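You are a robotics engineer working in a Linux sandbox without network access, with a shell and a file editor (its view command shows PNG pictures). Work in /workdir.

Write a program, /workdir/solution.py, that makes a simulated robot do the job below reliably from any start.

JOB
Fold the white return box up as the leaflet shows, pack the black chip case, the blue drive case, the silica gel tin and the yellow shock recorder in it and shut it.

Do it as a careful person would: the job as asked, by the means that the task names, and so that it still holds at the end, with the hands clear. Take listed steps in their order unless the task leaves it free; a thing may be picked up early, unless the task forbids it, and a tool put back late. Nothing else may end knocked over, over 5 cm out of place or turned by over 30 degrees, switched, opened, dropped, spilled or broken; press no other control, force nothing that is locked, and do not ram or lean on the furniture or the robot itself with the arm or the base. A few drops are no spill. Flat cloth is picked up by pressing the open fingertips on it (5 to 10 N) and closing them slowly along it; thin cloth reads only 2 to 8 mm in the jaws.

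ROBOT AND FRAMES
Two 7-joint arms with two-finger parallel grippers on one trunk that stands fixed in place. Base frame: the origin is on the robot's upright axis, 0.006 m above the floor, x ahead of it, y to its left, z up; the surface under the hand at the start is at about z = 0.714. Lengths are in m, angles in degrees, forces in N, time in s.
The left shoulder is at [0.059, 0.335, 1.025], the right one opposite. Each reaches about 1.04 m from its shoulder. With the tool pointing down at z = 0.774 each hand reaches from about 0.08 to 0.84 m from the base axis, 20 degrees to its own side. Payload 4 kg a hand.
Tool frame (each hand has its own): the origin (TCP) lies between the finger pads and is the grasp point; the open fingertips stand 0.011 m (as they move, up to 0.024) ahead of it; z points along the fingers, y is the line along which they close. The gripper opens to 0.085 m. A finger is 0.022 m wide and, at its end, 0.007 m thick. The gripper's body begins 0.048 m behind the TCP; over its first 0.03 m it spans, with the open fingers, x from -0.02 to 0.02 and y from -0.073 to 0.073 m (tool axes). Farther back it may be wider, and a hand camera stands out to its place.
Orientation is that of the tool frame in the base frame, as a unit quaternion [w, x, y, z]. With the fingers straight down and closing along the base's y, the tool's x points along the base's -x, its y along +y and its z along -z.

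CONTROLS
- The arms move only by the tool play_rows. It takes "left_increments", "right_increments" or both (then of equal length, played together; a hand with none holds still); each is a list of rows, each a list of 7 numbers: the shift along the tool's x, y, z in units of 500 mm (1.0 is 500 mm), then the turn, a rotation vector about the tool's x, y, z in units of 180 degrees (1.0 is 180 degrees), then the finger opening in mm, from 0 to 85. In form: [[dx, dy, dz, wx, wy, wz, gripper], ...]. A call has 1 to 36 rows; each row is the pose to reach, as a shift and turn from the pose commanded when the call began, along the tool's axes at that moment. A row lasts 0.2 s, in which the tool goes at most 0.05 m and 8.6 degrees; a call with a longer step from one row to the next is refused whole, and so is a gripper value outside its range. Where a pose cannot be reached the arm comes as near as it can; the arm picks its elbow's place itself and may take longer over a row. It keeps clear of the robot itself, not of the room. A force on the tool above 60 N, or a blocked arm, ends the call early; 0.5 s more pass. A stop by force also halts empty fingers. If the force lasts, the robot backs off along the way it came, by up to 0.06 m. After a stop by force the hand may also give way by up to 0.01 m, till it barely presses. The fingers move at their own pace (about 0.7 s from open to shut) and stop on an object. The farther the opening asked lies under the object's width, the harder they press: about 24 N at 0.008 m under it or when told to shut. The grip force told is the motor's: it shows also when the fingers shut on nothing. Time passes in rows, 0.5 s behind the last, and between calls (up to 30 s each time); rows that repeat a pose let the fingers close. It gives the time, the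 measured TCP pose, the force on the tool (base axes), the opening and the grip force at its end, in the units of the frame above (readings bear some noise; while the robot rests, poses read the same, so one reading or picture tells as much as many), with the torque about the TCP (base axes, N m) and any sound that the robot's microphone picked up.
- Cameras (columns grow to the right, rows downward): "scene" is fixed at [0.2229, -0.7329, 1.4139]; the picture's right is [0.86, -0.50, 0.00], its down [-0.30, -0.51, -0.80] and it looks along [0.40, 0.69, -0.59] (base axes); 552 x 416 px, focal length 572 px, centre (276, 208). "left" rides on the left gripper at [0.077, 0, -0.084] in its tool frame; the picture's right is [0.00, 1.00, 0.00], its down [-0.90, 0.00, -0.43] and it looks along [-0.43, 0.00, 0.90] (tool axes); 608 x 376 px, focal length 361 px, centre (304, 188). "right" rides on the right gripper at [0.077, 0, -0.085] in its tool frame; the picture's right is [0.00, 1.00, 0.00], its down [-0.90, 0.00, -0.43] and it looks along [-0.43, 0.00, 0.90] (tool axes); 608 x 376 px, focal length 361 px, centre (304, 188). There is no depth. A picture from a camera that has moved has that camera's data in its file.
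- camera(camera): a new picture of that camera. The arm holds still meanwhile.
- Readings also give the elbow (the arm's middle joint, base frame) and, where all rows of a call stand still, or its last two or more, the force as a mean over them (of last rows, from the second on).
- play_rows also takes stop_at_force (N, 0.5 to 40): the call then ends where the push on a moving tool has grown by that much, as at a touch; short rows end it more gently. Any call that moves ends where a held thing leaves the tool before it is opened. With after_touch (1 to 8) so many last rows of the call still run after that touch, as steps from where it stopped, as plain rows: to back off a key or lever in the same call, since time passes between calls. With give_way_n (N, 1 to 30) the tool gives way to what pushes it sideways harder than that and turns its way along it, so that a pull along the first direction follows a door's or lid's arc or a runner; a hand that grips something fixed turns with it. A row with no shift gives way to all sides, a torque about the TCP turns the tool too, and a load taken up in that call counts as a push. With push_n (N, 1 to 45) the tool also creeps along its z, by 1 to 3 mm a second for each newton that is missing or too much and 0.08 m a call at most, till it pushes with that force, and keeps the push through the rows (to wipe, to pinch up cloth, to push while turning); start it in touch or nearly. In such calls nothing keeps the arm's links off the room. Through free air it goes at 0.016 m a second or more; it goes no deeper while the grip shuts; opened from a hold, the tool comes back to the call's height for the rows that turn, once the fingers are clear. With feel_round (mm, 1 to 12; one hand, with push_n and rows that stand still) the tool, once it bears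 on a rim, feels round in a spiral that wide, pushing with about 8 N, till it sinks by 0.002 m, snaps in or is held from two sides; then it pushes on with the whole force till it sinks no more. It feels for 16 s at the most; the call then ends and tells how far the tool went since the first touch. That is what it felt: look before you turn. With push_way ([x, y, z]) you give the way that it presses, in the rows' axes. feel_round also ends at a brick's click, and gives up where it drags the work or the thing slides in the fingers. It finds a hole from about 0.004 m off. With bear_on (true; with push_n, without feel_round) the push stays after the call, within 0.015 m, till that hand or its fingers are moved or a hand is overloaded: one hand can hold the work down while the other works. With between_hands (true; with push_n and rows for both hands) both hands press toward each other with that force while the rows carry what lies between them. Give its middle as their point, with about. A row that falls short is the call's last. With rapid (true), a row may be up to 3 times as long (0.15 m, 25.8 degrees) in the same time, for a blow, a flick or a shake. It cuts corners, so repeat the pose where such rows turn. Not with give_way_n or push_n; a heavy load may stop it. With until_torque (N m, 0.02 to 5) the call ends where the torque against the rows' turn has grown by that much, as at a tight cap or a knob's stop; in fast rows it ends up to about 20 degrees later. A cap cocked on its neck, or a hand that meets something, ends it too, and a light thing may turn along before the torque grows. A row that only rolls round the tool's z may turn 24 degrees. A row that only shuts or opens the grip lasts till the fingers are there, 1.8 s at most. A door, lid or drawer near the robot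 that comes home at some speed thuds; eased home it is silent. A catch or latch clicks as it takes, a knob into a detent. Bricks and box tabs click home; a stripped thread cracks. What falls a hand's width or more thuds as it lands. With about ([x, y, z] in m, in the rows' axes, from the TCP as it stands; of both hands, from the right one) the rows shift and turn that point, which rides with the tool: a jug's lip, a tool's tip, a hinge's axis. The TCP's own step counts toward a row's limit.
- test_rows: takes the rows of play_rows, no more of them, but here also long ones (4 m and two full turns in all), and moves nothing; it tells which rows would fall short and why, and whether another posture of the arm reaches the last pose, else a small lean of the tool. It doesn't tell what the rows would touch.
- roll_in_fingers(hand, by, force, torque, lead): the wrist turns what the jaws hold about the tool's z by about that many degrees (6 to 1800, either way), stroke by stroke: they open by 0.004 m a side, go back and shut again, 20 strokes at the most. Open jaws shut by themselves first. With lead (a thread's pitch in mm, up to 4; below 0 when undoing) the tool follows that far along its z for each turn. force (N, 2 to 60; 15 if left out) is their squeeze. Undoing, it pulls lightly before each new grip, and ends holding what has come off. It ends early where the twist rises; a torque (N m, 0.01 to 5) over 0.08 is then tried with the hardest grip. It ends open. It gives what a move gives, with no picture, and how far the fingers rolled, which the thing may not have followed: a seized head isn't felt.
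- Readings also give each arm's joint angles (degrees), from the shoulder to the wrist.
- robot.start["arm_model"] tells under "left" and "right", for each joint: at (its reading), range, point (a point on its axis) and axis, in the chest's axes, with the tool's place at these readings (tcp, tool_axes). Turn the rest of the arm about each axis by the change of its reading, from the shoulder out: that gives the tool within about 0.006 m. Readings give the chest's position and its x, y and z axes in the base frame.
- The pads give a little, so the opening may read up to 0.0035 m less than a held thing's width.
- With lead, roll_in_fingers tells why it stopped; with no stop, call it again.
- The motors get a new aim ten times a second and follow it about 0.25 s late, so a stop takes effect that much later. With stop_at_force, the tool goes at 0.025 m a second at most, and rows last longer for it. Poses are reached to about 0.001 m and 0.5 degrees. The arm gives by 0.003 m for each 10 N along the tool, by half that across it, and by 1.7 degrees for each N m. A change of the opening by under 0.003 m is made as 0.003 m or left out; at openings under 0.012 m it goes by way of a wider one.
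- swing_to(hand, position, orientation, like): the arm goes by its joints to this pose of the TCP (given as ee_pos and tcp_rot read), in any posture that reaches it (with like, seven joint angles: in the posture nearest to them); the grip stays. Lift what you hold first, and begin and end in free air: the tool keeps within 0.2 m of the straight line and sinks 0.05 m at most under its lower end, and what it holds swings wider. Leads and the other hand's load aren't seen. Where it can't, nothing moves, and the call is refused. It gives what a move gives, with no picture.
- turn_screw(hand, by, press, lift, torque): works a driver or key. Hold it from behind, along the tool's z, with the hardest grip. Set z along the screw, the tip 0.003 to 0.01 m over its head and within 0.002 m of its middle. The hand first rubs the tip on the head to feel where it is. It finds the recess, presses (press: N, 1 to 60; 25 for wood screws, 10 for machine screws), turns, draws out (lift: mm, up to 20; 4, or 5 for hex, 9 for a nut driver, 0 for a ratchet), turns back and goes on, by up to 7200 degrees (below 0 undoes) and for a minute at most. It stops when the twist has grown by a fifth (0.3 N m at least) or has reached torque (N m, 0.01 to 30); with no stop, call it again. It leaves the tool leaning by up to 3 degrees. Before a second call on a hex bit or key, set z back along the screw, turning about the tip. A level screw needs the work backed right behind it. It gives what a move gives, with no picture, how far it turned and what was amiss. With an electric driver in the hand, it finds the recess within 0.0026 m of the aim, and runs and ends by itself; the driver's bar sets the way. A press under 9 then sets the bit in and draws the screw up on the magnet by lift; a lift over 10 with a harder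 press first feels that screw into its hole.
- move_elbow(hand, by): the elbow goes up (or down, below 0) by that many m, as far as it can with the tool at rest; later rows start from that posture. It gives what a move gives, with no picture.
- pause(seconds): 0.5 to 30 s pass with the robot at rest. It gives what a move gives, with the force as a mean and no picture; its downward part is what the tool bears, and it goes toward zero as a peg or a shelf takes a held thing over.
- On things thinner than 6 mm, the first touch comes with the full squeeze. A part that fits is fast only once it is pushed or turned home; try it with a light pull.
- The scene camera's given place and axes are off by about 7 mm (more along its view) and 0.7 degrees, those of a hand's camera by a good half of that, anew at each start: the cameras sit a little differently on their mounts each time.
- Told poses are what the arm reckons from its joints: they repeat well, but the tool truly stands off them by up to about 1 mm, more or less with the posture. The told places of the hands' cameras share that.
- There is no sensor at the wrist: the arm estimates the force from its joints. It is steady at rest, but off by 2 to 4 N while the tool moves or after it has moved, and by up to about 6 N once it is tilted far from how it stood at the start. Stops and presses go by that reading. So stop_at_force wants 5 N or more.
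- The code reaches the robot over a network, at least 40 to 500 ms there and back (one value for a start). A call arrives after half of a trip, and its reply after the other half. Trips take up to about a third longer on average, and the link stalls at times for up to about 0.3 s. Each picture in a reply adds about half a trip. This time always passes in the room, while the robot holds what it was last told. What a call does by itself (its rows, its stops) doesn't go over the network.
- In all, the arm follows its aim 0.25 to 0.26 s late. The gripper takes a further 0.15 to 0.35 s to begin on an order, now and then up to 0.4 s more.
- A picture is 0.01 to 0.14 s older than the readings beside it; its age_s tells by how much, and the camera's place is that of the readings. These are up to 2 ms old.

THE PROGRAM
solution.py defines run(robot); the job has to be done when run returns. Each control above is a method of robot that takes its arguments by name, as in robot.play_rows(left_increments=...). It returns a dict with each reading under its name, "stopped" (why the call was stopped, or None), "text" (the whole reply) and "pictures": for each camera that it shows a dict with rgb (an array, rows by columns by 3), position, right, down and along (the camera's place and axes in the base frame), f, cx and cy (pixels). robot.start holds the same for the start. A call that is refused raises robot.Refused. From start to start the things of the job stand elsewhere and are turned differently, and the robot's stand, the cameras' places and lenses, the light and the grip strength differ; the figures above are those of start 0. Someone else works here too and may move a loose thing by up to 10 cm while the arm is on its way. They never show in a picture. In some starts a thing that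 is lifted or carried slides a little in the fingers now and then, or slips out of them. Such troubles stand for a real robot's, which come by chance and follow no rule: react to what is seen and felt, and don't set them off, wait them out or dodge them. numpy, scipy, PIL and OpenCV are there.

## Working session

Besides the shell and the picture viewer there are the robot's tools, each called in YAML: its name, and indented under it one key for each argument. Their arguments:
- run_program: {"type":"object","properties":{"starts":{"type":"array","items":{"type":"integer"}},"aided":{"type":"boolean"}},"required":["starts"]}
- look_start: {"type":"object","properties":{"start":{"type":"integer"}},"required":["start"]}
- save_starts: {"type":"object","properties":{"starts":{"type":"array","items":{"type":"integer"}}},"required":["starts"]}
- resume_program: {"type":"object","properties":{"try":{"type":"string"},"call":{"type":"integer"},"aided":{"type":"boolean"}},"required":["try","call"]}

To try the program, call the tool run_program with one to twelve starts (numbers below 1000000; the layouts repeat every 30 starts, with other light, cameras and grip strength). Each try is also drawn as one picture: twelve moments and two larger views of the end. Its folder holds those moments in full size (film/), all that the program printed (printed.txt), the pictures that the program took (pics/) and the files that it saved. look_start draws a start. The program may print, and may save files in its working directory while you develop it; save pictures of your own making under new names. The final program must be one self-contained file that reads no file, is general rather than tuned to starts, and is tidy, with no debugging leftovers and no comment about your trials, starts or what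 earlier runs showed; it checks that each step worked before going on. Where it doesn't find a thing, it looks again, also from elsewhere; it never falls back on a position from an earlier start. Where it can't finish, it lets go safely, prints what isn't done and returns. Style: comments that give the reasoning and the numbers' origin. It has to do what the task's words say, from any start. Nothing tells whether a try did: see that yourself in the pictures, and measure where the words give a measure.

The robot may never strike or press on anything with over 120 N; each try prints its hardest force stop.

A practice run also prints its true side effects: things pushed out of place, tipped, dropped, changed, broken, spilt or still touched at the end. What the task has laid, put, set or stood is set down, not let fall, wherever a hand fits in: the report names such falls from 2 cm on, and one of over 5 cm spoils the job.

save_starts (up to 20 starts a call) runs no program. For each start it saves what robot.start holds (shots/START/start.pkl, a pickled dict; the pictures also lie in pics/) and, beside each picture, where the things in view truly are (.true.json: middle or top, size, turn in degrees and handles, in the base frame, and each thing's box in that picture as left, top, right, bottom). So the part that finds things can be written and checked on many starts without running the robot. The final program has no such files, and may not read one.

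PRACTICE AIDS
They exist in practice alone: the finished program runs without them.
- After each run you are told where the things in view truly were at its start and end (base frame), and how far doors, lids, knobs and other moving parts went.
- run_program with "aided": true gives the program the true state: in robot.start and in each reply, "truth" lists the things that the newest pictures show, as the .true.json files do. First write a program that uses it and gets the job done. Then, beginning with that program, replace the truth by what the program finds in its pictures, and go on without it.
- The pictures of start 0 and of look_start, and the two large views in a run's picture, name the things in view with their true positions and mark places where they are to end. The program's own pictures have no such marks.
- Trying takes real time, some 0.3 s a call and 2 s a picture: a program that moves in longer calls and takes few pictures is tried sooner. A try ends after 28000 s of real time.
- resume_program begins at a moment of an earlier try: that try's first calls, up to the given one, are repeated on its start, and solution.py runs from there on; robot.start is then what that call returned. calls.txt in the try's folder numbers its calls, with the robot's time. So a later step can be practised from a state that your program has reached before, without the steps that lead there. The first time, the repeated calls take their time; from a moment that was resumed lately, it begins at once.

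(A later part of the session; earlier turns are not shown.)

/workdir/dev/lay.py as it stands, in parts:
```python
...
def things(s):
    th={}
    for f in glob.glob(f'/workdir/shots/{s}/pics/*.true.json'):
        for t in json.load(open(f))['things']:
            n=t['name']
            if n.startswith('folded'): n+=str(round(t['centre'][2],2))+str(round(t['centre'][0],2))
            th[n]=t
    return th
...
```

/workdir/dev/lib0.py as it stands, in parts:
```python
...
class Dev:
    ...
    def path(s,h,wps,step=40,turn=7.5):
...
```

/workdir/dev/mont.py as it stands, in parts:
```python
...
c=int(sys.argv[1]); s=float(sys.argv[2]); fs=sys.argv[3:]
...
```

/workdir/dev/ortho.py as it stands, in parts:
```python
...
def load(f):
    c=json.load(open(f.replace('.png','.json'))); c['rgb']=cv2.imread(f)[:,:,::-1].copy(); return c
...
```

```bash
cd /workdir && ls -la dev && cat dev/lib0.py dev/prim.py
```

```text
total 68
drwxr-xr-x 2 agent agent 4096 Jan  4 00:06 .
drwxr-xr-x 8 agent agent 4096 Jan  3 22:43 ..
-rw-r--r-- 1 agent agent 1100 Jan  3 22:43 e1.py
-rw-r--r-- 1 agent agent 1237 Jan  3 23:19 e2.py
-rw-r--r-- 1 agent agent 1785 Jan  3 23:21 e3.py
-rw-r--r-- 1 agent agent  922 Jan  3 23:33 e4.py
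-rw-r--r-- 1 agent agent  643 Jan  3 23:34 e5.py
-rw-r--r-- 1 agent agent  728 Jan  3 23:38 e6.py
-rw-r--r-- 1 agent agent 1746 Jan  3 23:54 e7.py
-rw-r--r-- 1 agent agent  900 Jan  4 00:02 e8.py
-rw-r--r-- 1 agent agent 1050 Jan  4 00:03 e9.py
-rw-r--r-- 1 agent agent 1069 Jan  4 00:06 lay.py
-rw-r--r-- 1 agent agent 5768 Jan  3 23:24 lib0.py
-rw-r--r-- 1 agent agent  438 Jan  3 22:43 mont.py
-rw-r--r-- 1 agent agent  538 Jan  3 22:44 ortho.py
-rw-r--r-- 1 agent agent 3801 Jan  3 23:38 prim.py
import numpy as np, json, pickle
from scipy.spatial.transform import Rotation as Rot, Slerp
np.set_printoptions(precision=4, suppress=True, linewidth=200)
HANDS=('left','right')
def q2R(q): return Rot.from_quat([q[1],q[2],q[3],q[0]]).as_matrix()
def R2q(R):
    q=Rot.from_matrix(R).as_quat(); return [float(q[3]),float(q[0]),float(q[1]),float(q[2])]
def unit(v):
    v=np.array(v,float); return v/np.linalg.norm(v)
def frame(z,y):
    z=unit(z); y=np.array(y,float); y=unit(y-z*(y@z)); return np.c_[np.cross(y,z),y,z]
def rot(ax,deg): return Rot.from_rotvec(unit(ax)*np.radians(deg)).as_matrix()
class Arms:
    def __init__(s,robot):
        s.r=robot; s.last=robot.start
        s.p={};s.R={};s.g={}
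        for h in HANDS:
            s.sync(h); s.g[h]=float(np.clip(s.last[h+'_gripper_width']*1000,0,85))
    def sync(s,h):
        s.p[h]=np.array(s.last[h+'_ee_pos']); s.R[h]=q2R(s.last[h+'_tcp_rot'])
    def line(s,h,p,R=None,g=None,step=0.04,turn=7.5):
        p0,R0=s.p[h],s.R[h]; R=R0 if R is None else R; g=s.g[h] if g is None else g
        p=np.array(p,float)
        rv=Rot.from_matrix(R0.T@R).as_rotvec()
        n=int(max(1,np.ceil(np.linalg.norm(p-p0)/step),np.ceil(np.degrees(np.linalg.norm(rv))/turn)))
        return [(p0+(p-p0)*k/n,R0@Rot.from_rotvec(rv*k/n).as_matrix(),g) for k in range(1,n+1)]
    def play(s,paths,**kw):
        n=max(len(v) for v in paths.values())
        paths={h:v+[v[-1]]*(n-len(v)) for h,v in paths.items()}
        for i in range(0,n,36):
            a={}
            for h,v in paths.items():
                a[h+'_increments']=[[*map(float,s.R[h].T@(p-s.p[h])/0.5),*map(float,Rot.from_matrix(s.R[h].T@R).as_rotvec()/np.pi),float(g)] for p,R,g in v[i:i+36]]
            s.last=s.r.play_rows(**a,**kw)
            for h,v in paths.items():
                s.p[h],s.R[h],s.g[h]=v[i:i+36][-1]
                if s.last['stopped'] or (h+' hand out of reach') in s.last['text']: s.sync(h)
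            if 'out of reach' in s.last['text']:
                log('OUT OF REACH',[l for l in s.last['text'].split('\n') if 'reach' in l]); raise SystemExit
            if s.last['stopped']:
                break
        return s.last
    def go(s,h,p,R=None,g=None,step=0.04,**kw):
        return s.play({h:s.line(h,p,R,g,step)},**kw)
SH={'left side':'LS','right side':'RS','left front ear':'LFE','right front ear':'RFE','left back ear':'LBE','right back ear':'RBE','front wall':'FW','wall top':'WT','inner wall':'IW','back wall':'BW','lid':'LID','left lid wing':'LW','right lid wing':'RW','lid flap':'FL'}
class Box:
    def __init__(s,truth):
        th={t['name']:t for t in truth}
        t=th['white return box']
        s.o=np.array(t['centre'],float); s.o[2]=(t['centre'][2]+sum(t['foot_top_z']))/3-0.0015
        s.a=t['yaw']+90; s.R=rot([0,0,1],s.a)
    def P(s,x,y,z): return s.o+s.R@np.array([x,y,z])/1000
    def L(s,p): return s.R.T@(np.array(p)-s.o)*1000

def log(*a):
    with open('log.txt','a') as f: print(*a,file=f)
def v(a,n=0): return '['+' '.join(f'{x:.{n}f}' for x in a)+']'
def tipz(g): return float(np.interp(g,[0,20,35,50,65,75,85],[24,23.8,22.7,20.7,17.5,14.7,11]))
def pad(side,g): return np.array([0,side*g/2,tipz(g)])
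D=frame([0,0,-1],[0,1,0])
X,Y,Z=np.eye(3)
class Dev:
    def __init__(s,robot,B=None):
        s.robot=robot; s.A=Arms(robot); s.B=B or Box(robot.start['truth']); s.off={h:pad(0,0) for h in HANDS}; s.st={}
        if robot.start['t']>0:
            t=min(STATE,key=lambda t:abs(t-robot.start['t'])); log('resume',t,robot.start['t']); s.st=dict(STATE)
            s.A.p,s.A.R,s.A.g,s.off=[{h:np.array(x[h]) for h in HANDS} for x in STATE[t]]
    def at(s,h): return s.B.L(s.A.last[h+'_ee_pos']+q2R(s.A.last[h+'_tcp_rot'])@s.off[h]/1000)
    def F(s,h): return s.B.R.T@s.A.last[h+'_wrist_force']
    def ang(s,n): return ([t['now'] for t in s.A.last['truth'] if SH.get(t['name'][17:])==n]+[None])[0]
    def show(s,tag='',hs=HANDS):
        r=s.A.last; o=f"{r['t']:.0f}s {tag} "
        for h in hs: o+=f"{h[0]}:{v(s.at(h),1)} F{v(s.F(h))} g{r[h+'_gripper_width']*1000:.0f} "
        for t in r.get('truth',[]):
            n=t['name'].replace('white return box','').strip()
            if n in SH and abs(t['now']-SEEN.get(n,0))>1.5: o+=f"{SH[n]}={t['now']:.0f} "; SEEN[n]=t['now']
            if n=='':
                b=f"box{v(s.B.L(t['centre']))}{t['yaw']+90-s.B.a:.0f}/{t['tilt']} "
                if b!=SEEN.get(n): o+=b; SEEN[n]=b
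        ex=[l[:110] for l in r['text'].split('\n') if not l.startswith(('t:','left_','right_','chest','left joints','right joints'))]
        log(o,ex if ex else '')
        s.st={t:x for t,x in s.st.items() if t<r['t']}
        s.st[r['t']]=[{h:np.array(x[h]).tolist() for h in HANDS} for x in (s.A.p,s.A.R,s.A.g,s.off)]
        open('state.txt','w').write('STATE='+repr(s.st)+'\n')
    def path(s,h,wps,step=40,turn=7.5):
        A=s.A; keep=A.p[h],A.R[h],A.g[h]; out=[]
        for w in wps:
            if not isinstance(w,tuple): w=(w,)
            xyz,R,g,off=(w+(None,)*3)[:4]
            R=A.R[h] if R is None else s.B.R@R
            if off is not None: s.off[h]=np.array(off,float)
            out+=A.line(h,s.B.P(*xyz)-R@s.off[h]/1000,R,g,step/1000,turn)
            A.p[h],A.R[h],A.g[h]=out[-1]
        A.p[h],A.R[h],A.g[h]=keep
        return out
    def go(s,h,*wps,step=40,turn=7.5,tag='',**kw):
        s.A.play({h:s.path(h,wps,step,turn)},**kw); s.show(tag,[h])
    def both(s,l,r,step=40,tag='',**kw):
        s.A.play({'left':s.path('left',l,step),'right':s.path('right',r,step)},**kw); s.show(tag)
    def cam(s,*cs):
        for c in cs: s.robot.camera(camera=c)
    def wait(s,t): s.A.last=s.robot.pause(seconds=t); s.show('wait',[])
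def cs(a): return np.cos(np.radians(a))
def sn(a): return np.sin(np.radians(a))
SEEN={}
def V(*a): return np.array(a,float)
def lean(o,deg,y=Y):
    o=unit(o); return frame(-Z*cs(deg)-o*sn(deg),y)
def hold(d,h,xy,away,deg=22,y=Y,press=15,z=3):
    p=d.at(h)
    d.go(h,[p[0],p[1],max(p[2],90)],([*xy,90],lean(away,deg,y),0,pad(0,0)),[*xy,z+15])
    d.go(h,[*xy,z+2-press],step=6,tag='hold')
def park(d,h,xy,z=150):
    p=d.at(h); d.go(h,[p[0],p[1],max(p[2],z)],[*xy,z])
def fold(d,h,H,o,w,final,y,tilt=10,g=30,inter=10,name='',dwell=0):
    H=V(*H,1.5); o=unit(o)
    side=np.sign(o@y)
    P=lambda a,r: H+r*(o*cs(a)+Z*sn(a))
    p=d.at(h)
    d.go(h,[p[0],p[1],max(p[2],90)],(P(0,w+5)+88*Z,lean(o,tilt,y),g,pad(side,g)),P(0,w+5)+8*Z)
    d.go(h,P(0,w+5)-1.5*Z,P(0,w-inter)-1.5*Z,step=3,tag='scoop')
    d.go(h,*[P(a,w-inter) for a in np.arange(6,min(final,60)+1,6)],tag=name)
    if final>60:
        d.go(h,*[P(a,w-inter*0.8) for a in np.arange(66,100,6)],tag=name)
        d.go(h,*[P(a,w-inter*np.interp(a,[100,final+4],[0.7,0.3])) for a in np.linspace(102,final+4,7)],tag=name)
        if dwell: d.wait(dwell)
        d.go(h,*[P(a,w-5) for a in np.linspace(final,final*0.4,7)],P(final*0.4,w+20),tag=name)
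    else:
        d.go(h,P(final-10,w+3),P(final-20,w+15),step=6,tag=name)
def ear(d,h,sx,sy,final,R,dwell=0,z=16):
    H=V(83.3*sx,104*sy,z)
    def P(a,gap=0):
        u=V(sx*cs(a),-sy*sn(a),0); n=V(sx*sn(a),sy*cs(a),0)
        return H+np.interp(a,[30,120],[52,42])*u+n*(1.5+gap+11*abs(n@R[:,0])+11*abs(n@R[:,1]))
    p=d.at(h)
    d.go(h,[p[0],p[1],max(p[2],90)],(P(0,22)+57*Z,R,0,pad(0,0)),P(0,22))
    d.go(h,*[P(a) for a in np.linspace(0,20,3)],tag='ear')
    d.go(h,*[P(a) for a in np.linspace(30,50,3)],tag='ear')
    d.go(h,*[P(a) for a in np.linspace(60,final,9)],tag='ear')
    if dwell: d.wait(dwell)
    d.go(h,*[P(a) for a in np.linspace(final,60,8)],P(60)+50*Z,tag='ear')
def B7():
    B=Box([{'name':'white return box','centre':[0.472,-0.026,0.712],'foot_top_z':[0.71,0.713],'yaw':-88}]); return B

def rebase(d):
    t=[t for t in d.A.last['truth'] if t['name']=='white return box'][0]
    z=d.B.o[2]; d.B=Box([t]); d.B.o[2]=z
def hold2(d,h,xy,R,want,z=3):
    p=d.at(h)
    d.go(h,[p[0],p[1],max(p[2],90)],([*xy,90],R,0,pad(0,0)),[*xy,z+15])
    F0=d.F(h); c=V(*xy,z-8)
    for k in range(3):
        d.go(h,c,step=6,tag='hold')
        e=V(*want)-(d.F(h)-F0)
        if np.abs(e).max()<2.5: break
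        c=c-e*[0.7,0.7,0.5]
def fold2(d,h,H,o,w,final,y,tilt=10,g=30,inter=9,dwell=0,lift=45,under=10):
    H=V(*H,1.5); o=unit(o); side=np.sign(o@y)
    u=lambda a:o*cs(a)+Z*sn(a)
    P=lambda a,r: H+r*u(a)
    T=lambda a: P(a,w)-under*u(max(a,90))-o*np.interp(a,[60,90],[5,0])
    p=d.at(h)
    d.go(h,[p[0],p[1],max(p[2],90)],(P(0,w+5)+88*Z,lean(o,tilt,y),g,pad(side,g)),P(0,w+5)+8*Z)
    d.go(h,P(0,w+5)-1.5*Z,P(0,w-inter)-1.5*Z,step=4,tag='scoop')
    d.go(h,*[P(a,w-inter) for a in np.linspace(6,lift,7)],tag='lift')
    d.go(h,P(30,w-3),P(20,w+3),P(15,w+8),P(0,w+8),step=10,tag='rest')
    d.go(h,T(14),*[T(a) for a in np.arange(22,91,8)],step=8)
    d.go(h,*[T(a) for a in np.linspace(98,final,8)])
    if dwell: d.wait(dwell)
    d.go(h,*[T(a) for a in np.linspace(final,final*0.4,7)],P(final*0.4,w+20),tag='done')
def ear2(d,h,sx,sy,final,R,dwell=0,z=14,start=-30):
    H=V(83.3*sx,102*sy,z)
    def P(a,gap=0):
        u=V(sx*cs(a),-sy*sn(a),0); n=V(sx*sn(a),sy*cs(a),0)
        return H+np.interp(a,[30,120],[50,42])*u+n*(1.5+gap+11*abs(n@R[:,0])+11*abs(n@R[:,1]))
    p=d.at(h)
    d.go(h,[p[0],p[1],max(p[2],90)],(P(start,8)+57*Z,R,0,pad(0,0)),P(start,8))
    d.go(h,*[P(a) for a in np.linspace(start,50,7)],tag='ear')
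    d.go(h,*[P(a) for a in np.linspace(62,final,7)],tag='ear')
    if dwell: d.wait(dwell)
    d.go(h,*[P(a) for a in np.linspace(final,50,6)],P(50)+50*Z,tag='ear')
def run(robot):
    try: main(robot)
    except SystemExit: pass
```

```bash
cd /workdir && for f in e6 e7 e8 e9 lay; do echo "=== $f"; cat dev/$f.py; done; ls runs; cat runs/033_start7/log.txt | head -80
```

```text
=== e6
def main(robot):
    d=Dev(robot,B7())
    hold2(d,'left',(0,25),lean(Y,22,-X),[0,4,30])
    fold2(d,'right',(0,-101.5),-Y,51.2,160,Y,dwell=10)
    park(d,'right',(0,-200)); park(d,'left',(0,200))
    hold2(d,'right',(0,-25),lean(-Y,22,-X),[0,-4,30]); rebase(d)
    fold2(d,'left',(0,101.5),Y,51.2,160,Y,dwell=10)
    d.cam('left','right')
    ear2(d,'left',-1,1,140,lean(Y,0),2)
    ear2(d,'left',1,1,140,lean(Y,0),2)
    park(d,'left',(0,200)); park(d,'right',(0,-200))
    hold2(d,'left',(45,25),lean(Y,22,-X),[4,0,32]); rebase(d)
    ear2(d,'right',1,-1,140,lean(Y,0),2)
    ear2(d,'right',-1,-1,140,lean(Y,0),2)
    d.cam('left','right')
    fold2(d,'right',(-141,0),-X,52,112,-X,lift=48)
    d.cam('left','right','scene')
=== e7
def main(robot):
    d=Dev(robot,B7()); rebase(d)
    h='right'
    o=-X
    u=lambda a:o*cs(a)+Z*sn(a)
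    y=0
    Q=lambda a,f,r: V(-86.5,y,1.5)+54.5*u(a)+r*u(a+f)
    T=lambda a,f: Q(a,f,52)-13*u(max(a+f,90))+5*X*(a+f<90)
    d.go(h,T(0,14)*[1,1,0],*[T(0,f) for f in np.arange(20,51,6)],step=8)
    d.go(h,*[T(a,np.interp(a,[40,90],[50,36])) for a in np.arange(6,91,6)])
    d.wait(8)
    d.go(h,*[T(a,f) for a,f in zip(np.linspace(85,40,7),np.linspace(35,20,7))])
    p=d.at(h); d.go(h,[p[0]-5,0,115])
    for sy in (-1,):
        d.go(h,([-75,sy*135,115],lean(-Y,0,-X),0,pad(0,0)),[-75,sy*135,35])
        d.go(h,[-75,sy*108,35],step=5,tag='push'); d.wait(3)
        d.go(h,[-75,sy*135,35],step=8); d.go(h,[-75,sy*135,115])
    d.go(h,([-89,63,115],lean(-Y,20,-X),0,pad(0,0)+[11,0,0])); d.go(h,[-89,63,60])
    d.go(h,[-89,62,55],[-88,56,47],step=3,tag='ear down'); d.wait(3); d.go(h,[-88,56,70]); d.go(h,[-88,56,115])
    y=-55
    lead=pad(0,0)+[0,-7,0]
    d.go(h,([-165,y,115],lean(-Y,12,-X),0,pad(0,0)),[-165,y,115],[-165,y,115],[-165,y,115],(Q(40,20,34),None,0,lead))
    d.go(h,*[Q(a,f,36) for a,f in zip(np.linspace(45,88,8),np.linspace(22,45,8))])
    if d.ang('FW')<70: return
    d.go(h,*[Q(88,f,39) for f in np.arange(53,78,8)])
    d.go(h,Q(88,85,42),Q(88,93,42))
    d.go(h,Q(88,98,44),Q(88,104,44))
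    d.go(h,Q(88,110,44),Q(88,116,44))
    if d.F(h)[2]>20 or d.ang('FW')<70: return
    d.go(h,Q(88,121,45),Q(88,126,45))
    d.cam('right','left')
    p=d.at('left')
    d.go('left',[p[0],p[1],10],step=5)
    d.go('left',[p[0],p[1],120],[0,180,120])
    d.go('left',*[([0,180,120],rot(Z,a)@D) for a in (90,180,270)])
    g=70; c=V(-60,55,75)
    d.go('left',(c,lean(Y,12,X),g,pad(0,g)))
    d.show()
    d.cam('left','scene')
=== e8
def main(robot):
    d=Dev(robot,B7()); rebase(d)
    h='left'
    for g,z in [(40,10),(20,10),(8,10),(4,10),(0,10)]:
        c=V(-83,55,z)
        d.go(h,(c,None,g,pad(0,g)),c,c,step=15); log([d.ang(n) for n in('FW','WT','IW')],d.A.last['left_finger_force'],d.A.last['left_gripper_width'])
    d.wait(2); log([d.ang(n) for n in('FW','WT','IW')])
    for z in (5,0):
        d.go(h,[-83,55,z],step=3); log([d.ang(n) for n in('FW','WT','IW')],d.A.last['left_finger_force'],d.A.last['left_gripper_width'])
    d.go(h,[-83,55,9],step=3)
    c=V(-82,-55,62)
    d.go('right',(c+40*Z,None,0,pad(0,0)),c)
    for z in (52,47,42):
        d.go('right',[-82,-55,z],step=3); log([d.ang(n) for n in('FW','WT','IW')])
    d.go('right',c); park(d,'right',(0,-200))
    c=V(-83,55,9)
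    d.go(h,(c,None,40),c,c,c)
    d.go(h,c+100*Z); d.wait(5); log([d.ang(n) for n in('FW','WT','IW')])
    d.cam('left','scene')
=== e9
def main(robot):
    d=Dev(robot,B7()); rebase(d)
    c=V(-82,-20,62)
    d.go('right',(c+40*Z,lean(Y,0,-X),0,pad(0,0)),c)
    for z in (50,44):
        d.go('right',[-81,-20,z],step=3); log([d.ang(n) for n in('FW','WT','IW')])
    d.wait(3)
    d.go('right',c); park(d,'right',(100,-200)); log([d.ang(n) for n in('FW','WT','IW')])
    hold2(d,'left',(230,25),lean(Y,22,X),[0,4,30]); d.cam('scene','left'); rebase(d)
    fold2(d,'right',(225,-96.7),-Y,43.8,163,Y,dwell=10,under=8,lift=48)
    d.cam('right','left')
    park(d,'right',(100,-200)); park(d,'left',(150,200))
    hold2(d,'right',(230,-25),lean(-Y,22,-X),[0,-4,30]); d.cam('scene','right'); rebase(d)
    d.go('left',*[([150,200,150],rot(Z,a)@D) for a in (180,90,0)])
    fold2(d,'left',(225,96.7),Y,43.8,163,Y,dwell=10,under=8,lift=48)
    d.cam('right','left')
    park(d,'left',(200,200))
    hold2(d,'right',(265,-50),lean(-Y-X,22,-X),[-6,0,30]); d.cam('scene','right'); rebase(d)
    fold2(d,'left',(300.8,50),X,42.2,100,-X,dwell=3,under=8,lift=48)
    d.cam('right','left','scene')
=== lay
import json,glob,numpy as np
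def things(s):
    th={}
    for f in glob.glob(f'/workdir/shots/{s}/pics/*.true.json'):
        for t in json.load(open(f))['things']:
            n=t['name']
            if n.startswith('folded'): n+=str(round(t['centre'][2],2))+str(round(t['centre'][0],2))
            th[n]=t
    return th
if __name__=='__main__':
  for s in range(30):
    th=things(s); b=th['white return box']; o=np.array(b['centre'][:2]); a=(b['yaw']+90+180)%360-180; c,sn=np.cos(np.radians(a)),np.sin(np.radians(a)); R=np.array([[c,-sn],[sn,c]])
    L=lambda n:(np.round(R.T@(np.array(th[n]['centre'][:2])-o)*1000).astype(int).tolist() if n in th else None)
    d=lambda x,y:'%.2f/%.2f'%tuple(np.linalg.norm(o+R@[x/1e3,y/1e3]-[0.06,k*0.335]) for k in(1,-1))
    print(s,o,int(a),'flap',d(343,0),'LW',d(225,140),'RW',d(225,-140),'lid',d(225,0),'base',d(0,0),'leaf',L('return box leaflet'),int(th['return box leaflet']['yaw']+90-a) if 'return box leaflet' in th else '',*[L(n) for n in('black chip case','blue drive case','silica gel tin','yellow shock recorder')])
003_start7
004_start7
005_start7
006_start7
007_start7
008_start7
009_start7
010_start7
011_start7
012_start7
013_start7
014_start7
015_start7
016_start7
017_start7
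018_start7
019_start7
020_start7
021_start7
022_start7
023_start7
024_start7
025_start7
026_start7
027_start7
028_start7
029_start7
030_start7
031_start7
032_start7
033_start7
resume 255.1 255.3
258s  r:[-82.2 -20.1 62.3] F[-1 1 -1] g0 box[0 0 2]0/0 WT=81 IW=98 FW=90 LFE=90 RS=90 LS=90 RBE=76 LBE=76  
260s  r:[-80.6 -20.3 54.3] F[-2 -0 9] g0  
[90.0, 80.9, 98.2]
261s  r:[-80.1 -20.2 53.8] F[-4 -3 20] g0 WT=86 IW=94  
[90.5, 85.7, 93.5]
264s wait  
265s  r:[-81.9 -19.7 62.2] F[-1 -0 -2] g0  
268s  r:[99.6 -199.6 149.3] F[1 1 -0] g0  
[89.4, 86.0, 93.1]
271s  l:[230.3 25.0 19.1] F[0 -1 1] g0  
272s hold l:[231.5 23.2 6.8] F[-5 3 15] g0 box[1 -1 2]0/0  
273s hold l:[231.5 23.2 6.7] F[-3 3 24] g0  
274s hold l:[231.5 23.3 6.7] F[-1 4 27] g0  
278s  r:[224.9 -145.5 9.8] F[0 1 1] g30 box[0 0 2]0/0  
280s scoop r:[224.6 -138.8 1.1] F[-2 -9 2] g31  
282s lift r:[224.8 -120.0 28.1] F[-0 -0 -1] g30  
284s rest r:[224.7 -147.9 1.5] F[1 0 1] g30  
286s  r:[224.6 -98.9 37.3] F[1 -0 -0] g30  
289s  r:[224.3 -62.2 12.2] F[-0 -0 1] g30 box[1 -0 2]0/0  
299s wait  
302s done r:[224.7 -123.1 59.7] F[-0 1 -1] g30  
305s  r:[100.5 -200.1 150.2] F[0 2 -1] g30  
308s  l:[150.5 199.3 150.0] F[0 1 -1] g0 box[-2 1 2]0/0  
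312s  r:[231.2 -24.9 18.1] F[1 0 -0] g0  
314s hold r:[231.8 -23.1 6.4] F[-6 -2 16] g0 box[-1 1 2]0/0  
315s hold r:[231.9 -23.1 6.3] F[-1 -4 20] g0  
315s hold r:[231.7 -23.1 6.2] F[-1 -4 26] g0  
325s  l:[150.2 199.2 149.4] F[-0 -1 2] g0 box[0 0 2]0/0  
326s  l:[225.5 144.1 9.4] F[2 -2 -0] g30  
328s scoop l:[225.7 138.8 1.4] F[-1 8 3] g31  
331s lift l:[225.0 118.9 26.7] F[2 0 -2] g30  
333s rest l:[224.7 148.3 1.6] F[1 -1 1] g30  
336s  l:[224.6 98.3 37.0] F[1 1 -1] g30  
338s  l:[224.2 61.7 11.0] F[0 -0 1] g30  
349s wait  
351s done l:[224.3 123.2 58.7] F[1 -0 -0] g30  
353s  l:[199.2 198.6 150.7] F[1 1 -1] g30  
356s  r:[264.7 -48.7 18.5] F[1 0 -1] g0 box[-2 0 2]0/0  
357s hold r:[266.6 -48.8 5.7] F[-4 -1 13] g0 box[-1 0 2]0/0  
358s hold r:[267.8 -48.4 5.5] F[-9 -2 22] g0 box[0 0 2]0/0  
359s hold r:[267.7 -48.4 5.4] F[-7 -1 24] g0  
OUT OF REACH ['left hand out of reach, approached as far as the arm can: row 8 (row 8: joint 4 at its end (1 is at the shoulder); short by 0.005 m and 2.0 degrees)']
```

View /workdir/start0/pics/000_scene.png

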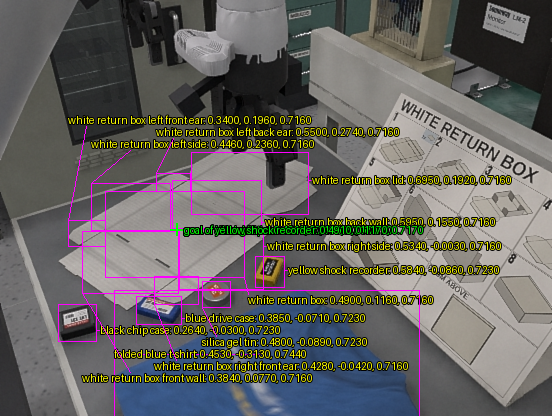

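View /workdir/runs/033_start7/film.png

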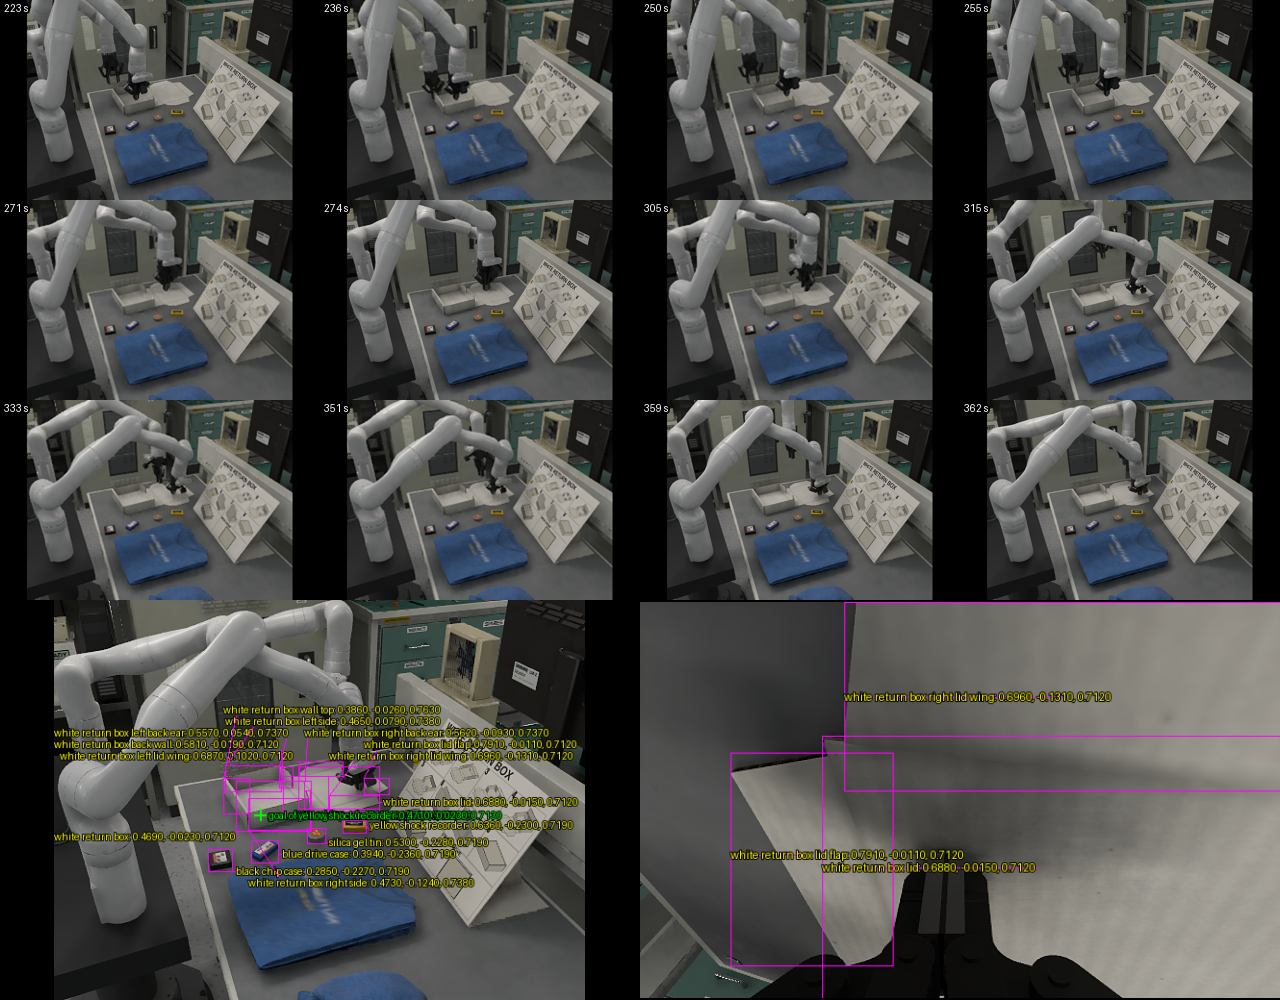

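```bash
cd /workdir && python3 dev/lay.py; ls runs/033_start7/pics runs/032_start7/pics; cat shots/7/pics/000_scene.true.json | python3 -c "
import json,sys
d=json.load(sys.stdin)
for k in d: 
    if k!='things': print(k,d[k])
for t in d['things']: print(t)"
```

```text
0 [0.49  0.116] 20 flap 0.76/0.94 LW 0.59/0.89 RW 0.74/0.80 lid 0.66/0.83 base 0.48/0.62 leaf None  [-262, -60] [-163, -140] [-80, -189] [19, -222]
1 [0.486 0.1  ] 14 flap 0.77/0.92 LW 0.61/0.87 RW 0.75/0.76 lid 0.67/0.81 base 0.49/0.61 leaf None  [-192, -160] [-86, -189] [168, -156] [84, -188]
2 [0.455 0.093] -18 flap 0.80/0.79 LW 0.68/0.82 RW 0.72/0.61 lid 0.68/0.71 base 0.46/0.58 leaf None  [-74, -212] [16, -203] [132, -192] [196, -182]
3 [0.45  0.243] -10 flap 0.74/0.89 LW 0.64/0.93 RW 0.65/0.71 lid 0.63/0.82 base 0.40/0.70 leaf None  [-114, -288] [-33, -232] [48, -204] [217, -206]
4 [0.531 0.104] -5 flap 0.85/0.91 LW 0.72/0.90 RW 0.79/0.74 lid 0.74/0.81 base 0.52/0.64 leaf None  [-125, -227] [-16, -225] [137, -212] [220, -207]
5 [0.5   0.042] 55 flap 0.64/0.92 LW 0.46/0.79 RW 0.71/0.84 lid 0.58/0.80 base 0.53/0.58 leaf None  [-143, -204] [-15, -213] [83, -285] [212, -200]
6 [0.568 0.093] -9 flap 0.90/0.93 LW 0.76/0.92 RW 0.82/0.75 lid 0.78/0.83 base 0.56/0.66 leaf [321, -403] -2 [-219, -142] [128, -194] [-107, -232] [8, -211]
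7 [ 0.472 -0.026] 2 flap 0.83/0.82 LW 0.67/0.78 RW 0.81/0.67 lid 0.73/0.71 base 0.55/0.52 leaf [320, -424] -8 [-194, -194] [-85, -207] [51, -204] [157, -210]
8 [ 0.539 -0.033] 5 flap 0.89/0.89 LW 0.72/0.83 RW 0.87/0.74 lid 0.78/0.77 base 0.60/0.57 leaf None  [-297, 8] [-218, -162] [-56, -198] [38, -210]
9 [0.556 0.113] -2 flap 0.87/0.95 LW 0.73/0.93 RW 0.81/0.78 lid 0.76/0.84 base 0.54/0.67 leaf None  [-213, -153] [-200, -228] [-86, -245] [101, -219]
10 [0.543 0.109] -11 flap 0.87/0.90 LW 0.74/0.91 RW 0.79/0.73 lid 0.75/0.81 base 0.53/0.66 leaf None  [-124, -246] [-43, -249] [73, -240] [-175, -165]
11 [0.575 0.105] 26 flap 0.83/1.01 LW 0.66/0.93 RW 0.82/0.88 lid 0.73/0.90 base 0.56/0.68 leaf None  [-296, -124] [-254, -63] [-50, -196] [43, -275]
12 [0.55  0.095] 40 flap 0.75/0.99 LW 0.57/0.89 RW 0.78/0.89 lid 0.67/0.88 base 0.55/0.65 leaf None  [-192, -169] [-130, -204] [9, -230] [118, -300]
13 [ 0.502 -0.002] 61 flap 0.61/0.88 LW 0.43/0.74 RW 0.70/0.82 lid 0.57/0.76 base 0.56/0.55 leaf None  [-105, -230] [-14, -240] [81, -253] [183, -252]
14 [0.39  0.091] -10 flap 0.73/0.76 LW 0.59/0.78 RW 0.67/0.58 lid 0.62/0.67 base 0.41/0.54 leaf None  [17, -264] [240, -167] [333, -109] [122, -210]
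15 [0.623 0.098] 66 flap 0.71/1.02 LW 0.53/0.87 RW 0.79/0.97 lid 0.66/0.91 base 0.61/0.71 leaf None  [-224, -139] [-133, -193] [-43, -201] [54, -208]
16 [0.498 0.075] 21 flap 0.77/0.93 LW 0.60/0.86 RW 0.76/0.79 lid 0.67/0.81 base 0.51/0.60 leaf None  [51, -196] [-49, -198] [224, -208] [141, -202]
17 [0.47  0.129] 12 flap 0.76/0.92 LW 0.60/0.88 RW 0.72/0.76 lid 0.65/0.81 base 0.46/0.62 leaf None  [-112, -218] [-19, -256] [74, -229] [147, -223]
18 [0.419 0.103] 11 flap 0.72/0.86 LW 0.56/0.83 RW 0.69/0.70 lid 0.61/0.75 base 0.43/0.57 leaf None  [-48, -223] [43, -212] [133, -243] [224, -191]
19 [0.563 0.111] 25 flap 0.82/1.01 LW 0.65/0.93 RW 0.81/0.87 lid 0.72/0.89 base 0.55/0.67 leaf None  [-177, -205] [-75, -234] [13, -216] [138, -221]
20 [0.566 0.117] 39 flap 0.77/1.02 LW 0.59/0.92 RW 0.79/0.91 lid 0.69/0.90 base 0.55/0.68 leaf None  [-176, -205] [37, -250] [-51, -222] [123, -267]
21 [0.452 0.122] 25 flap 0.71/0.93 LW 0.54/0.87 RW 0.70/0.78 lid 0.61/0.81 base 0.45/0.60 leaf None  [-218, -160] [-115, -208] [132, -310] [59, -277]
22 [0.4  0.24] 24 flap 0.65/0.97 LW 0.50/0.93 RW 0.62/0.81 lid 0.55/0.86 base 0.35/0.67 leaf None  [-33, -214] [255, -207] [58, -217] [176, -220]
23 [0.451 0.092] 2 flap 0.77/0.86 LW 0.62/0.84 RW 0.73/0.69 lid 0.66/0.75 base 0.46/0.58 leaf None  [-46, -217] [90, -229] [-124, -202] [180, -195]
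24 [0.544 0.075] 67 flap 0.62/0.95 LW 0.44/0.80 RW 0.71/0.90 lid 0.57/0.84 base 0.55/0.63 leaf None  [-207, -167] [-93, -191] [-24, -206] [101, -215]
25 [0.47  0.092] 25 flap 0.73/0.92 LW 0.56/0.85 RW 0.73/0.78 lid 0.63/0.81 base 0.48/0.59 leaf None  [-162, -219] [-61, -210] [83, -241] [204, -208]
26 [0.409 0.083] 17 flap 0.69/0.85 LW 0.53/0.81 RW 0.68/0.70 lid 0.59/0.74 base 0.43/0.54 leaf None  [-134, -203] [-19, -223] [73, -239] [177, -232]
27 [0.543 0.144] 33 flap 0.77/1.02 LW 0.60/0.93 RW 0.77/0.89 lid 0.68/0.90 base 0.52/0.68 leaf None  [-260, -91] [-182, -154] [-59, -212] [16, -252]
28 [0.506 0.147] 15 flap 0.78/0.96 LW 0.63/0.92 RW 0.75/0.81 lid 0.68/0.86 base 0.48/0.66 leaf None  [-192, -145] [-70, -199] [63, -235] [136, -263]
29 [0.486 0.04 ] 66 flap 0.57/0.89 LW 0.39/0.75 RW 0.66/0.83 lid 0.53/0.78 base 0.52/0.57 leaf None  [-46, -213] [-124, -215] [-187, -134] [175, -230]
runs/032_start7/pics:
135_scene.json
135_scene.png
156_left.json
156_left.png
157_scene.json
157_scene.png

runs/033_start7/pics:
158_scene.json
158_scene.png
170_scene.json
170_scene.png
171_left.json
171_left.png
181_right.json
181_right.png
182_left.json
182_left.png
190_scene.json
190_scene.png
191_right.json
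191_right.png
204_right.json
204_right.png
205_left.json
205_left.png
211_scene.json
211_scene.png
212_right.json
212_right.png
time_s 0.0
{'name': 'white return box', 'centre': [0.472, -0.026, 0.712], 'size': [0.203, 0.173, 0.003], 'yaw': -88.0, 'tilt': 0, 'foot_top_z': [0.71, 0.713], 'box': [179, 188, 268, 240]}
{'name': 'black chip case', 'centre': [0.285, -0.227, 0.719], 'size': [0.051, 0.051, 0.017], 'yaw': 82.0, 'tilt': 0, 'foot_top_z': [0.71, 0.727], 'box': [160, 259, 185, 282]}
{'name': 'white return box inside', 'top': [0.474, -0.026, 0.713], 'size': [0.176, 0.136], 'yaw': -88.0}
{'name': 'blue drive case', 'centre': [0.394, -0.236, 0.719], 'size': [0.068, 0.032, 0.017], 'yaw': -150.0, 'tilt': 0, 'foot_top_z': [0.71, 0.727], 'box': [205, 250, 233, 273]}
{'name': 'silica gel tin', 'centre': [0.53, -0.228, 0.719], 'size': [0.046, 0.045, 0.017], 'yaw': -90.0, 'tilt': 0, 'foot_top_z': [0.71, 0.727], 'box': [263, 237, 282, 253]}
{'name': 'yellow shock recorder', 'centre': [0.636, -0.23, 0.719], 'size': [0.06, 0.036, 0.018], 'yaw': 154.0, 'tilt': 0, 'foot_top_z': [0.71, 0.728], 'box': [300, 229, 324, 242]}
{'name': 'folded blue t-shirt', 'centre': [0.446, -0.462, 0.74], 'size': [0.286, 0.372, 0.02], 'yaw': -92.0, 'tilt': 0, 'foot_top_z': [0.73, 0.75], 'box': [180, 254, 377, 383]}
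{'name': 'folded blue t-shirt', 'centre': [0.464, -0.458, 0.719], 'size': [0.286, 0.372, 0.02], 'yaw': -95.0, 'tilt': 0, 'foot_top_z': [0.707, 0.732], 'box': [199, 276, 377, 385]}
{'name': 'white return box front wall', 'centre': [0.36, -0.03, 0.712], 'moves': 'turns', 'axis': [-0.04, 1.0, 0.0], 'pivot': [0.385, -0.029, 0.712], 'now': -0.0, 'shut_open': [90.0, 0.0], 'box': [161, 202, 204, 246]}
{'name': 'white return box wall top', 'centre': [0.331, -0.031, 0.712], 'moves': 'turns', 'axis': [-0.04, 1.0, 0.0], 'pivot': [0.334, -0.031, 0.712], 'now': -0.0, 'shut_open': [90.0, 0.0], 'box': [159, 206, 183, 246]}
{'name': 'white return box inner wall', 'centre': [0.302, -0.032, 0.712], 'handles': [[0.285, -0.033, 0.712]], 'moves': 'turns', 'axis': [-0.04, 1.0, 0.0], 'pivot': [0.328, -0.031, 0.712], 'now': -0.0, 'shut_open': [90.0, 0.0], 'box': [141, 207, 181, 250]}
{'name': 'white return box left front ear', 'centre': [0.355, 0.097, 0.712], 'handles': [[0.333, 0.086, 0.712]], 'moves': 'turns', 'axis': [-0.04, 1.0, 0.0], 'pivot': [0.384, 0.098, 0.712], 'now': -0.0, 'shut_open': [90.0, 0.0], 'box': [155, 193, 180, 206]}
{'name': 'white return box left side', 'centre': [0.467, 0.101, 0.712], 'moves': 'turns', 'axis': [1.0, 0.04, 0.0], 'pivot': [0.468, 0.075, 0.712], 'now': 0.0, 'shut_open': [90.0, 0.0], 'box': [175, 180, 237, 201]}
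{'name': 'white return box right front ear', 'centre': [0.364, -0.157, 0.712], 'handles': [[0.341, -0.154, 0.712]], 'moves': 'turns', 'axis': [-0.04, 1.0, 0.0], 'pivot': [0.393, -0.157, 0.712], 'now': -0.0, 'shut_open': [90.0, 0.0], 'box': [182, 240, 212, 255]}
{'name': 'return box leaflet', 'centre': [0.807, -0.439, 0.843], 'size': [0.42, 0.193, 0.265], 'yaw': -96.0, 'tilt': 0, 'foot_top_z': [0.71, 0.976], 'box': [345, 123, 527, 341]}
{'name': 'white return box right side', 'centre': [0.476, -0.153, 0.712], 'moves': 'turns', 'axis': [-1.0, -0.04, 0.0], 'pivot': [0.476, -0.128, 0.712], 'now': 0.0, 'shut_open': [90.0, 0.0], 'box': [205, 223, 276, 251]}
```

```bash
cd /workdir && cat dev/mont.py dev/ortho.py; cat > dev/top.py <<'E'
import sys,pickle,numpy as np,cv2
sys.path.insert(0,'dev')
from lay import things
def ortho(c,z,x0,x1,y0,y1,res):
    xs=np.arange(x1,x0,-res); ys=np.arange(y1,y0,-res)
    P=np.stack([*np.meshgrid(xs,ys,indexing='ij'),np.full((len(xs),len(ys)),z)],-1)-np.array(c['position'])
    d=P@np.array(c['along']); u=c['f']*(P@np.array(c['right']))/d+c['cx']; v=c['f']*(P@np.array(c['down']))/d+c['cy']
    u[d<=0]=-9
    im=cv2.remap(c['rgb'],u.astype('f4'),v.astype('f4'),cv2.INTER_LINEAR)
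    H,W=c['rgb'].shape[:2]
    return im,(u>=0)&(u<W-1)&(v>=0)&(v<H-1),v
out=[]
for s in map(int,sys.argv[1:]):
    st=pickle.load(open(f'shots/{s}/start.pkl','rb')); z=things(s)['white return box']['centre'][2]
    im,m,_=ortho(st['pictures']['scene'],z,0,1.1,-0.5,0.7,0.003)
    for h in('right','left'):
        a,m,v=ortho(st['pictures'][h],z,0,1.1,-0.5,0.7,0.003); m&=v<290; im[m]=a[m]
    for k in(1,-1): cv2.circle(im,(int((0.7-k*0.335)/0.003),int((1.1-0.06)/0.003)),int(0.735/0.003),(0,255,0) if k>0 else (255,0,0),1)
    cv2.putText(im,str(s),(5,20),0,0.7,(255,255,0),2); out.append(im)
rows=[np.hstack(out[i:i+4]) for i in range(0,len(out),4)]
cv2.imwrite('tmp/m.png',np.vstack(rows)[...,::-1])
E
python3 dev/top.py 2 3 5 6 8 11 12 14 15 22 24 29
```

```text
import sys
from PIL import Image
# usage: mont.py cols scale files...
c=int(sys.argv[1]); s=float(sys.argv[2]); fs=sys.argv[3:]
ims=[Image.open(f).convert('RGB') for f in fs]
w=int(max(i.width for i in ims)*s); h=int(max(i.height for i in ims)*s)
im=Image.new('RGB',(w*c,h*((len(ims)+c-1)//c)))
for k,i in enumerate(ims): im.paste(i.resize((int(i.width*s),int(i.height*s)),Image.LANCZOS),(w*(k%c),h*(k//c)))
im.save('/workdir/tmp/m.png')
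import numpy as np, json, cv2
def load(f):
    c=json.load(open(f.replace('.png','.json'))); c['rgb']=cv2.imread(f)[:,:,::-1].copy(); return c
def ortho(c,o,a,xr,yr,res):
    xs=np.arange(xr[0],xr[1],res); ys=np.arange(yr[1],yr[0],-res)
    X,Y=np.meshgrid(xs,ys)
    P=np.stack([o[0]+X*np.cos(a)-Y*np.sin(a),o[1]+X*np.sin(a)+Y*np.cos(a),0*X+o[2]],-1)-c['position']
    d=P@c['along']
    u=c['cx']+c['f']*(P@c['right'])/d; v=c['cy']+c['f']*(P@c['down'])/d
    return cv2.remap(c['rgb'],u.astype('f')-.5,v.astype('f')-.5,cv2.INTER_CUBIC)
```

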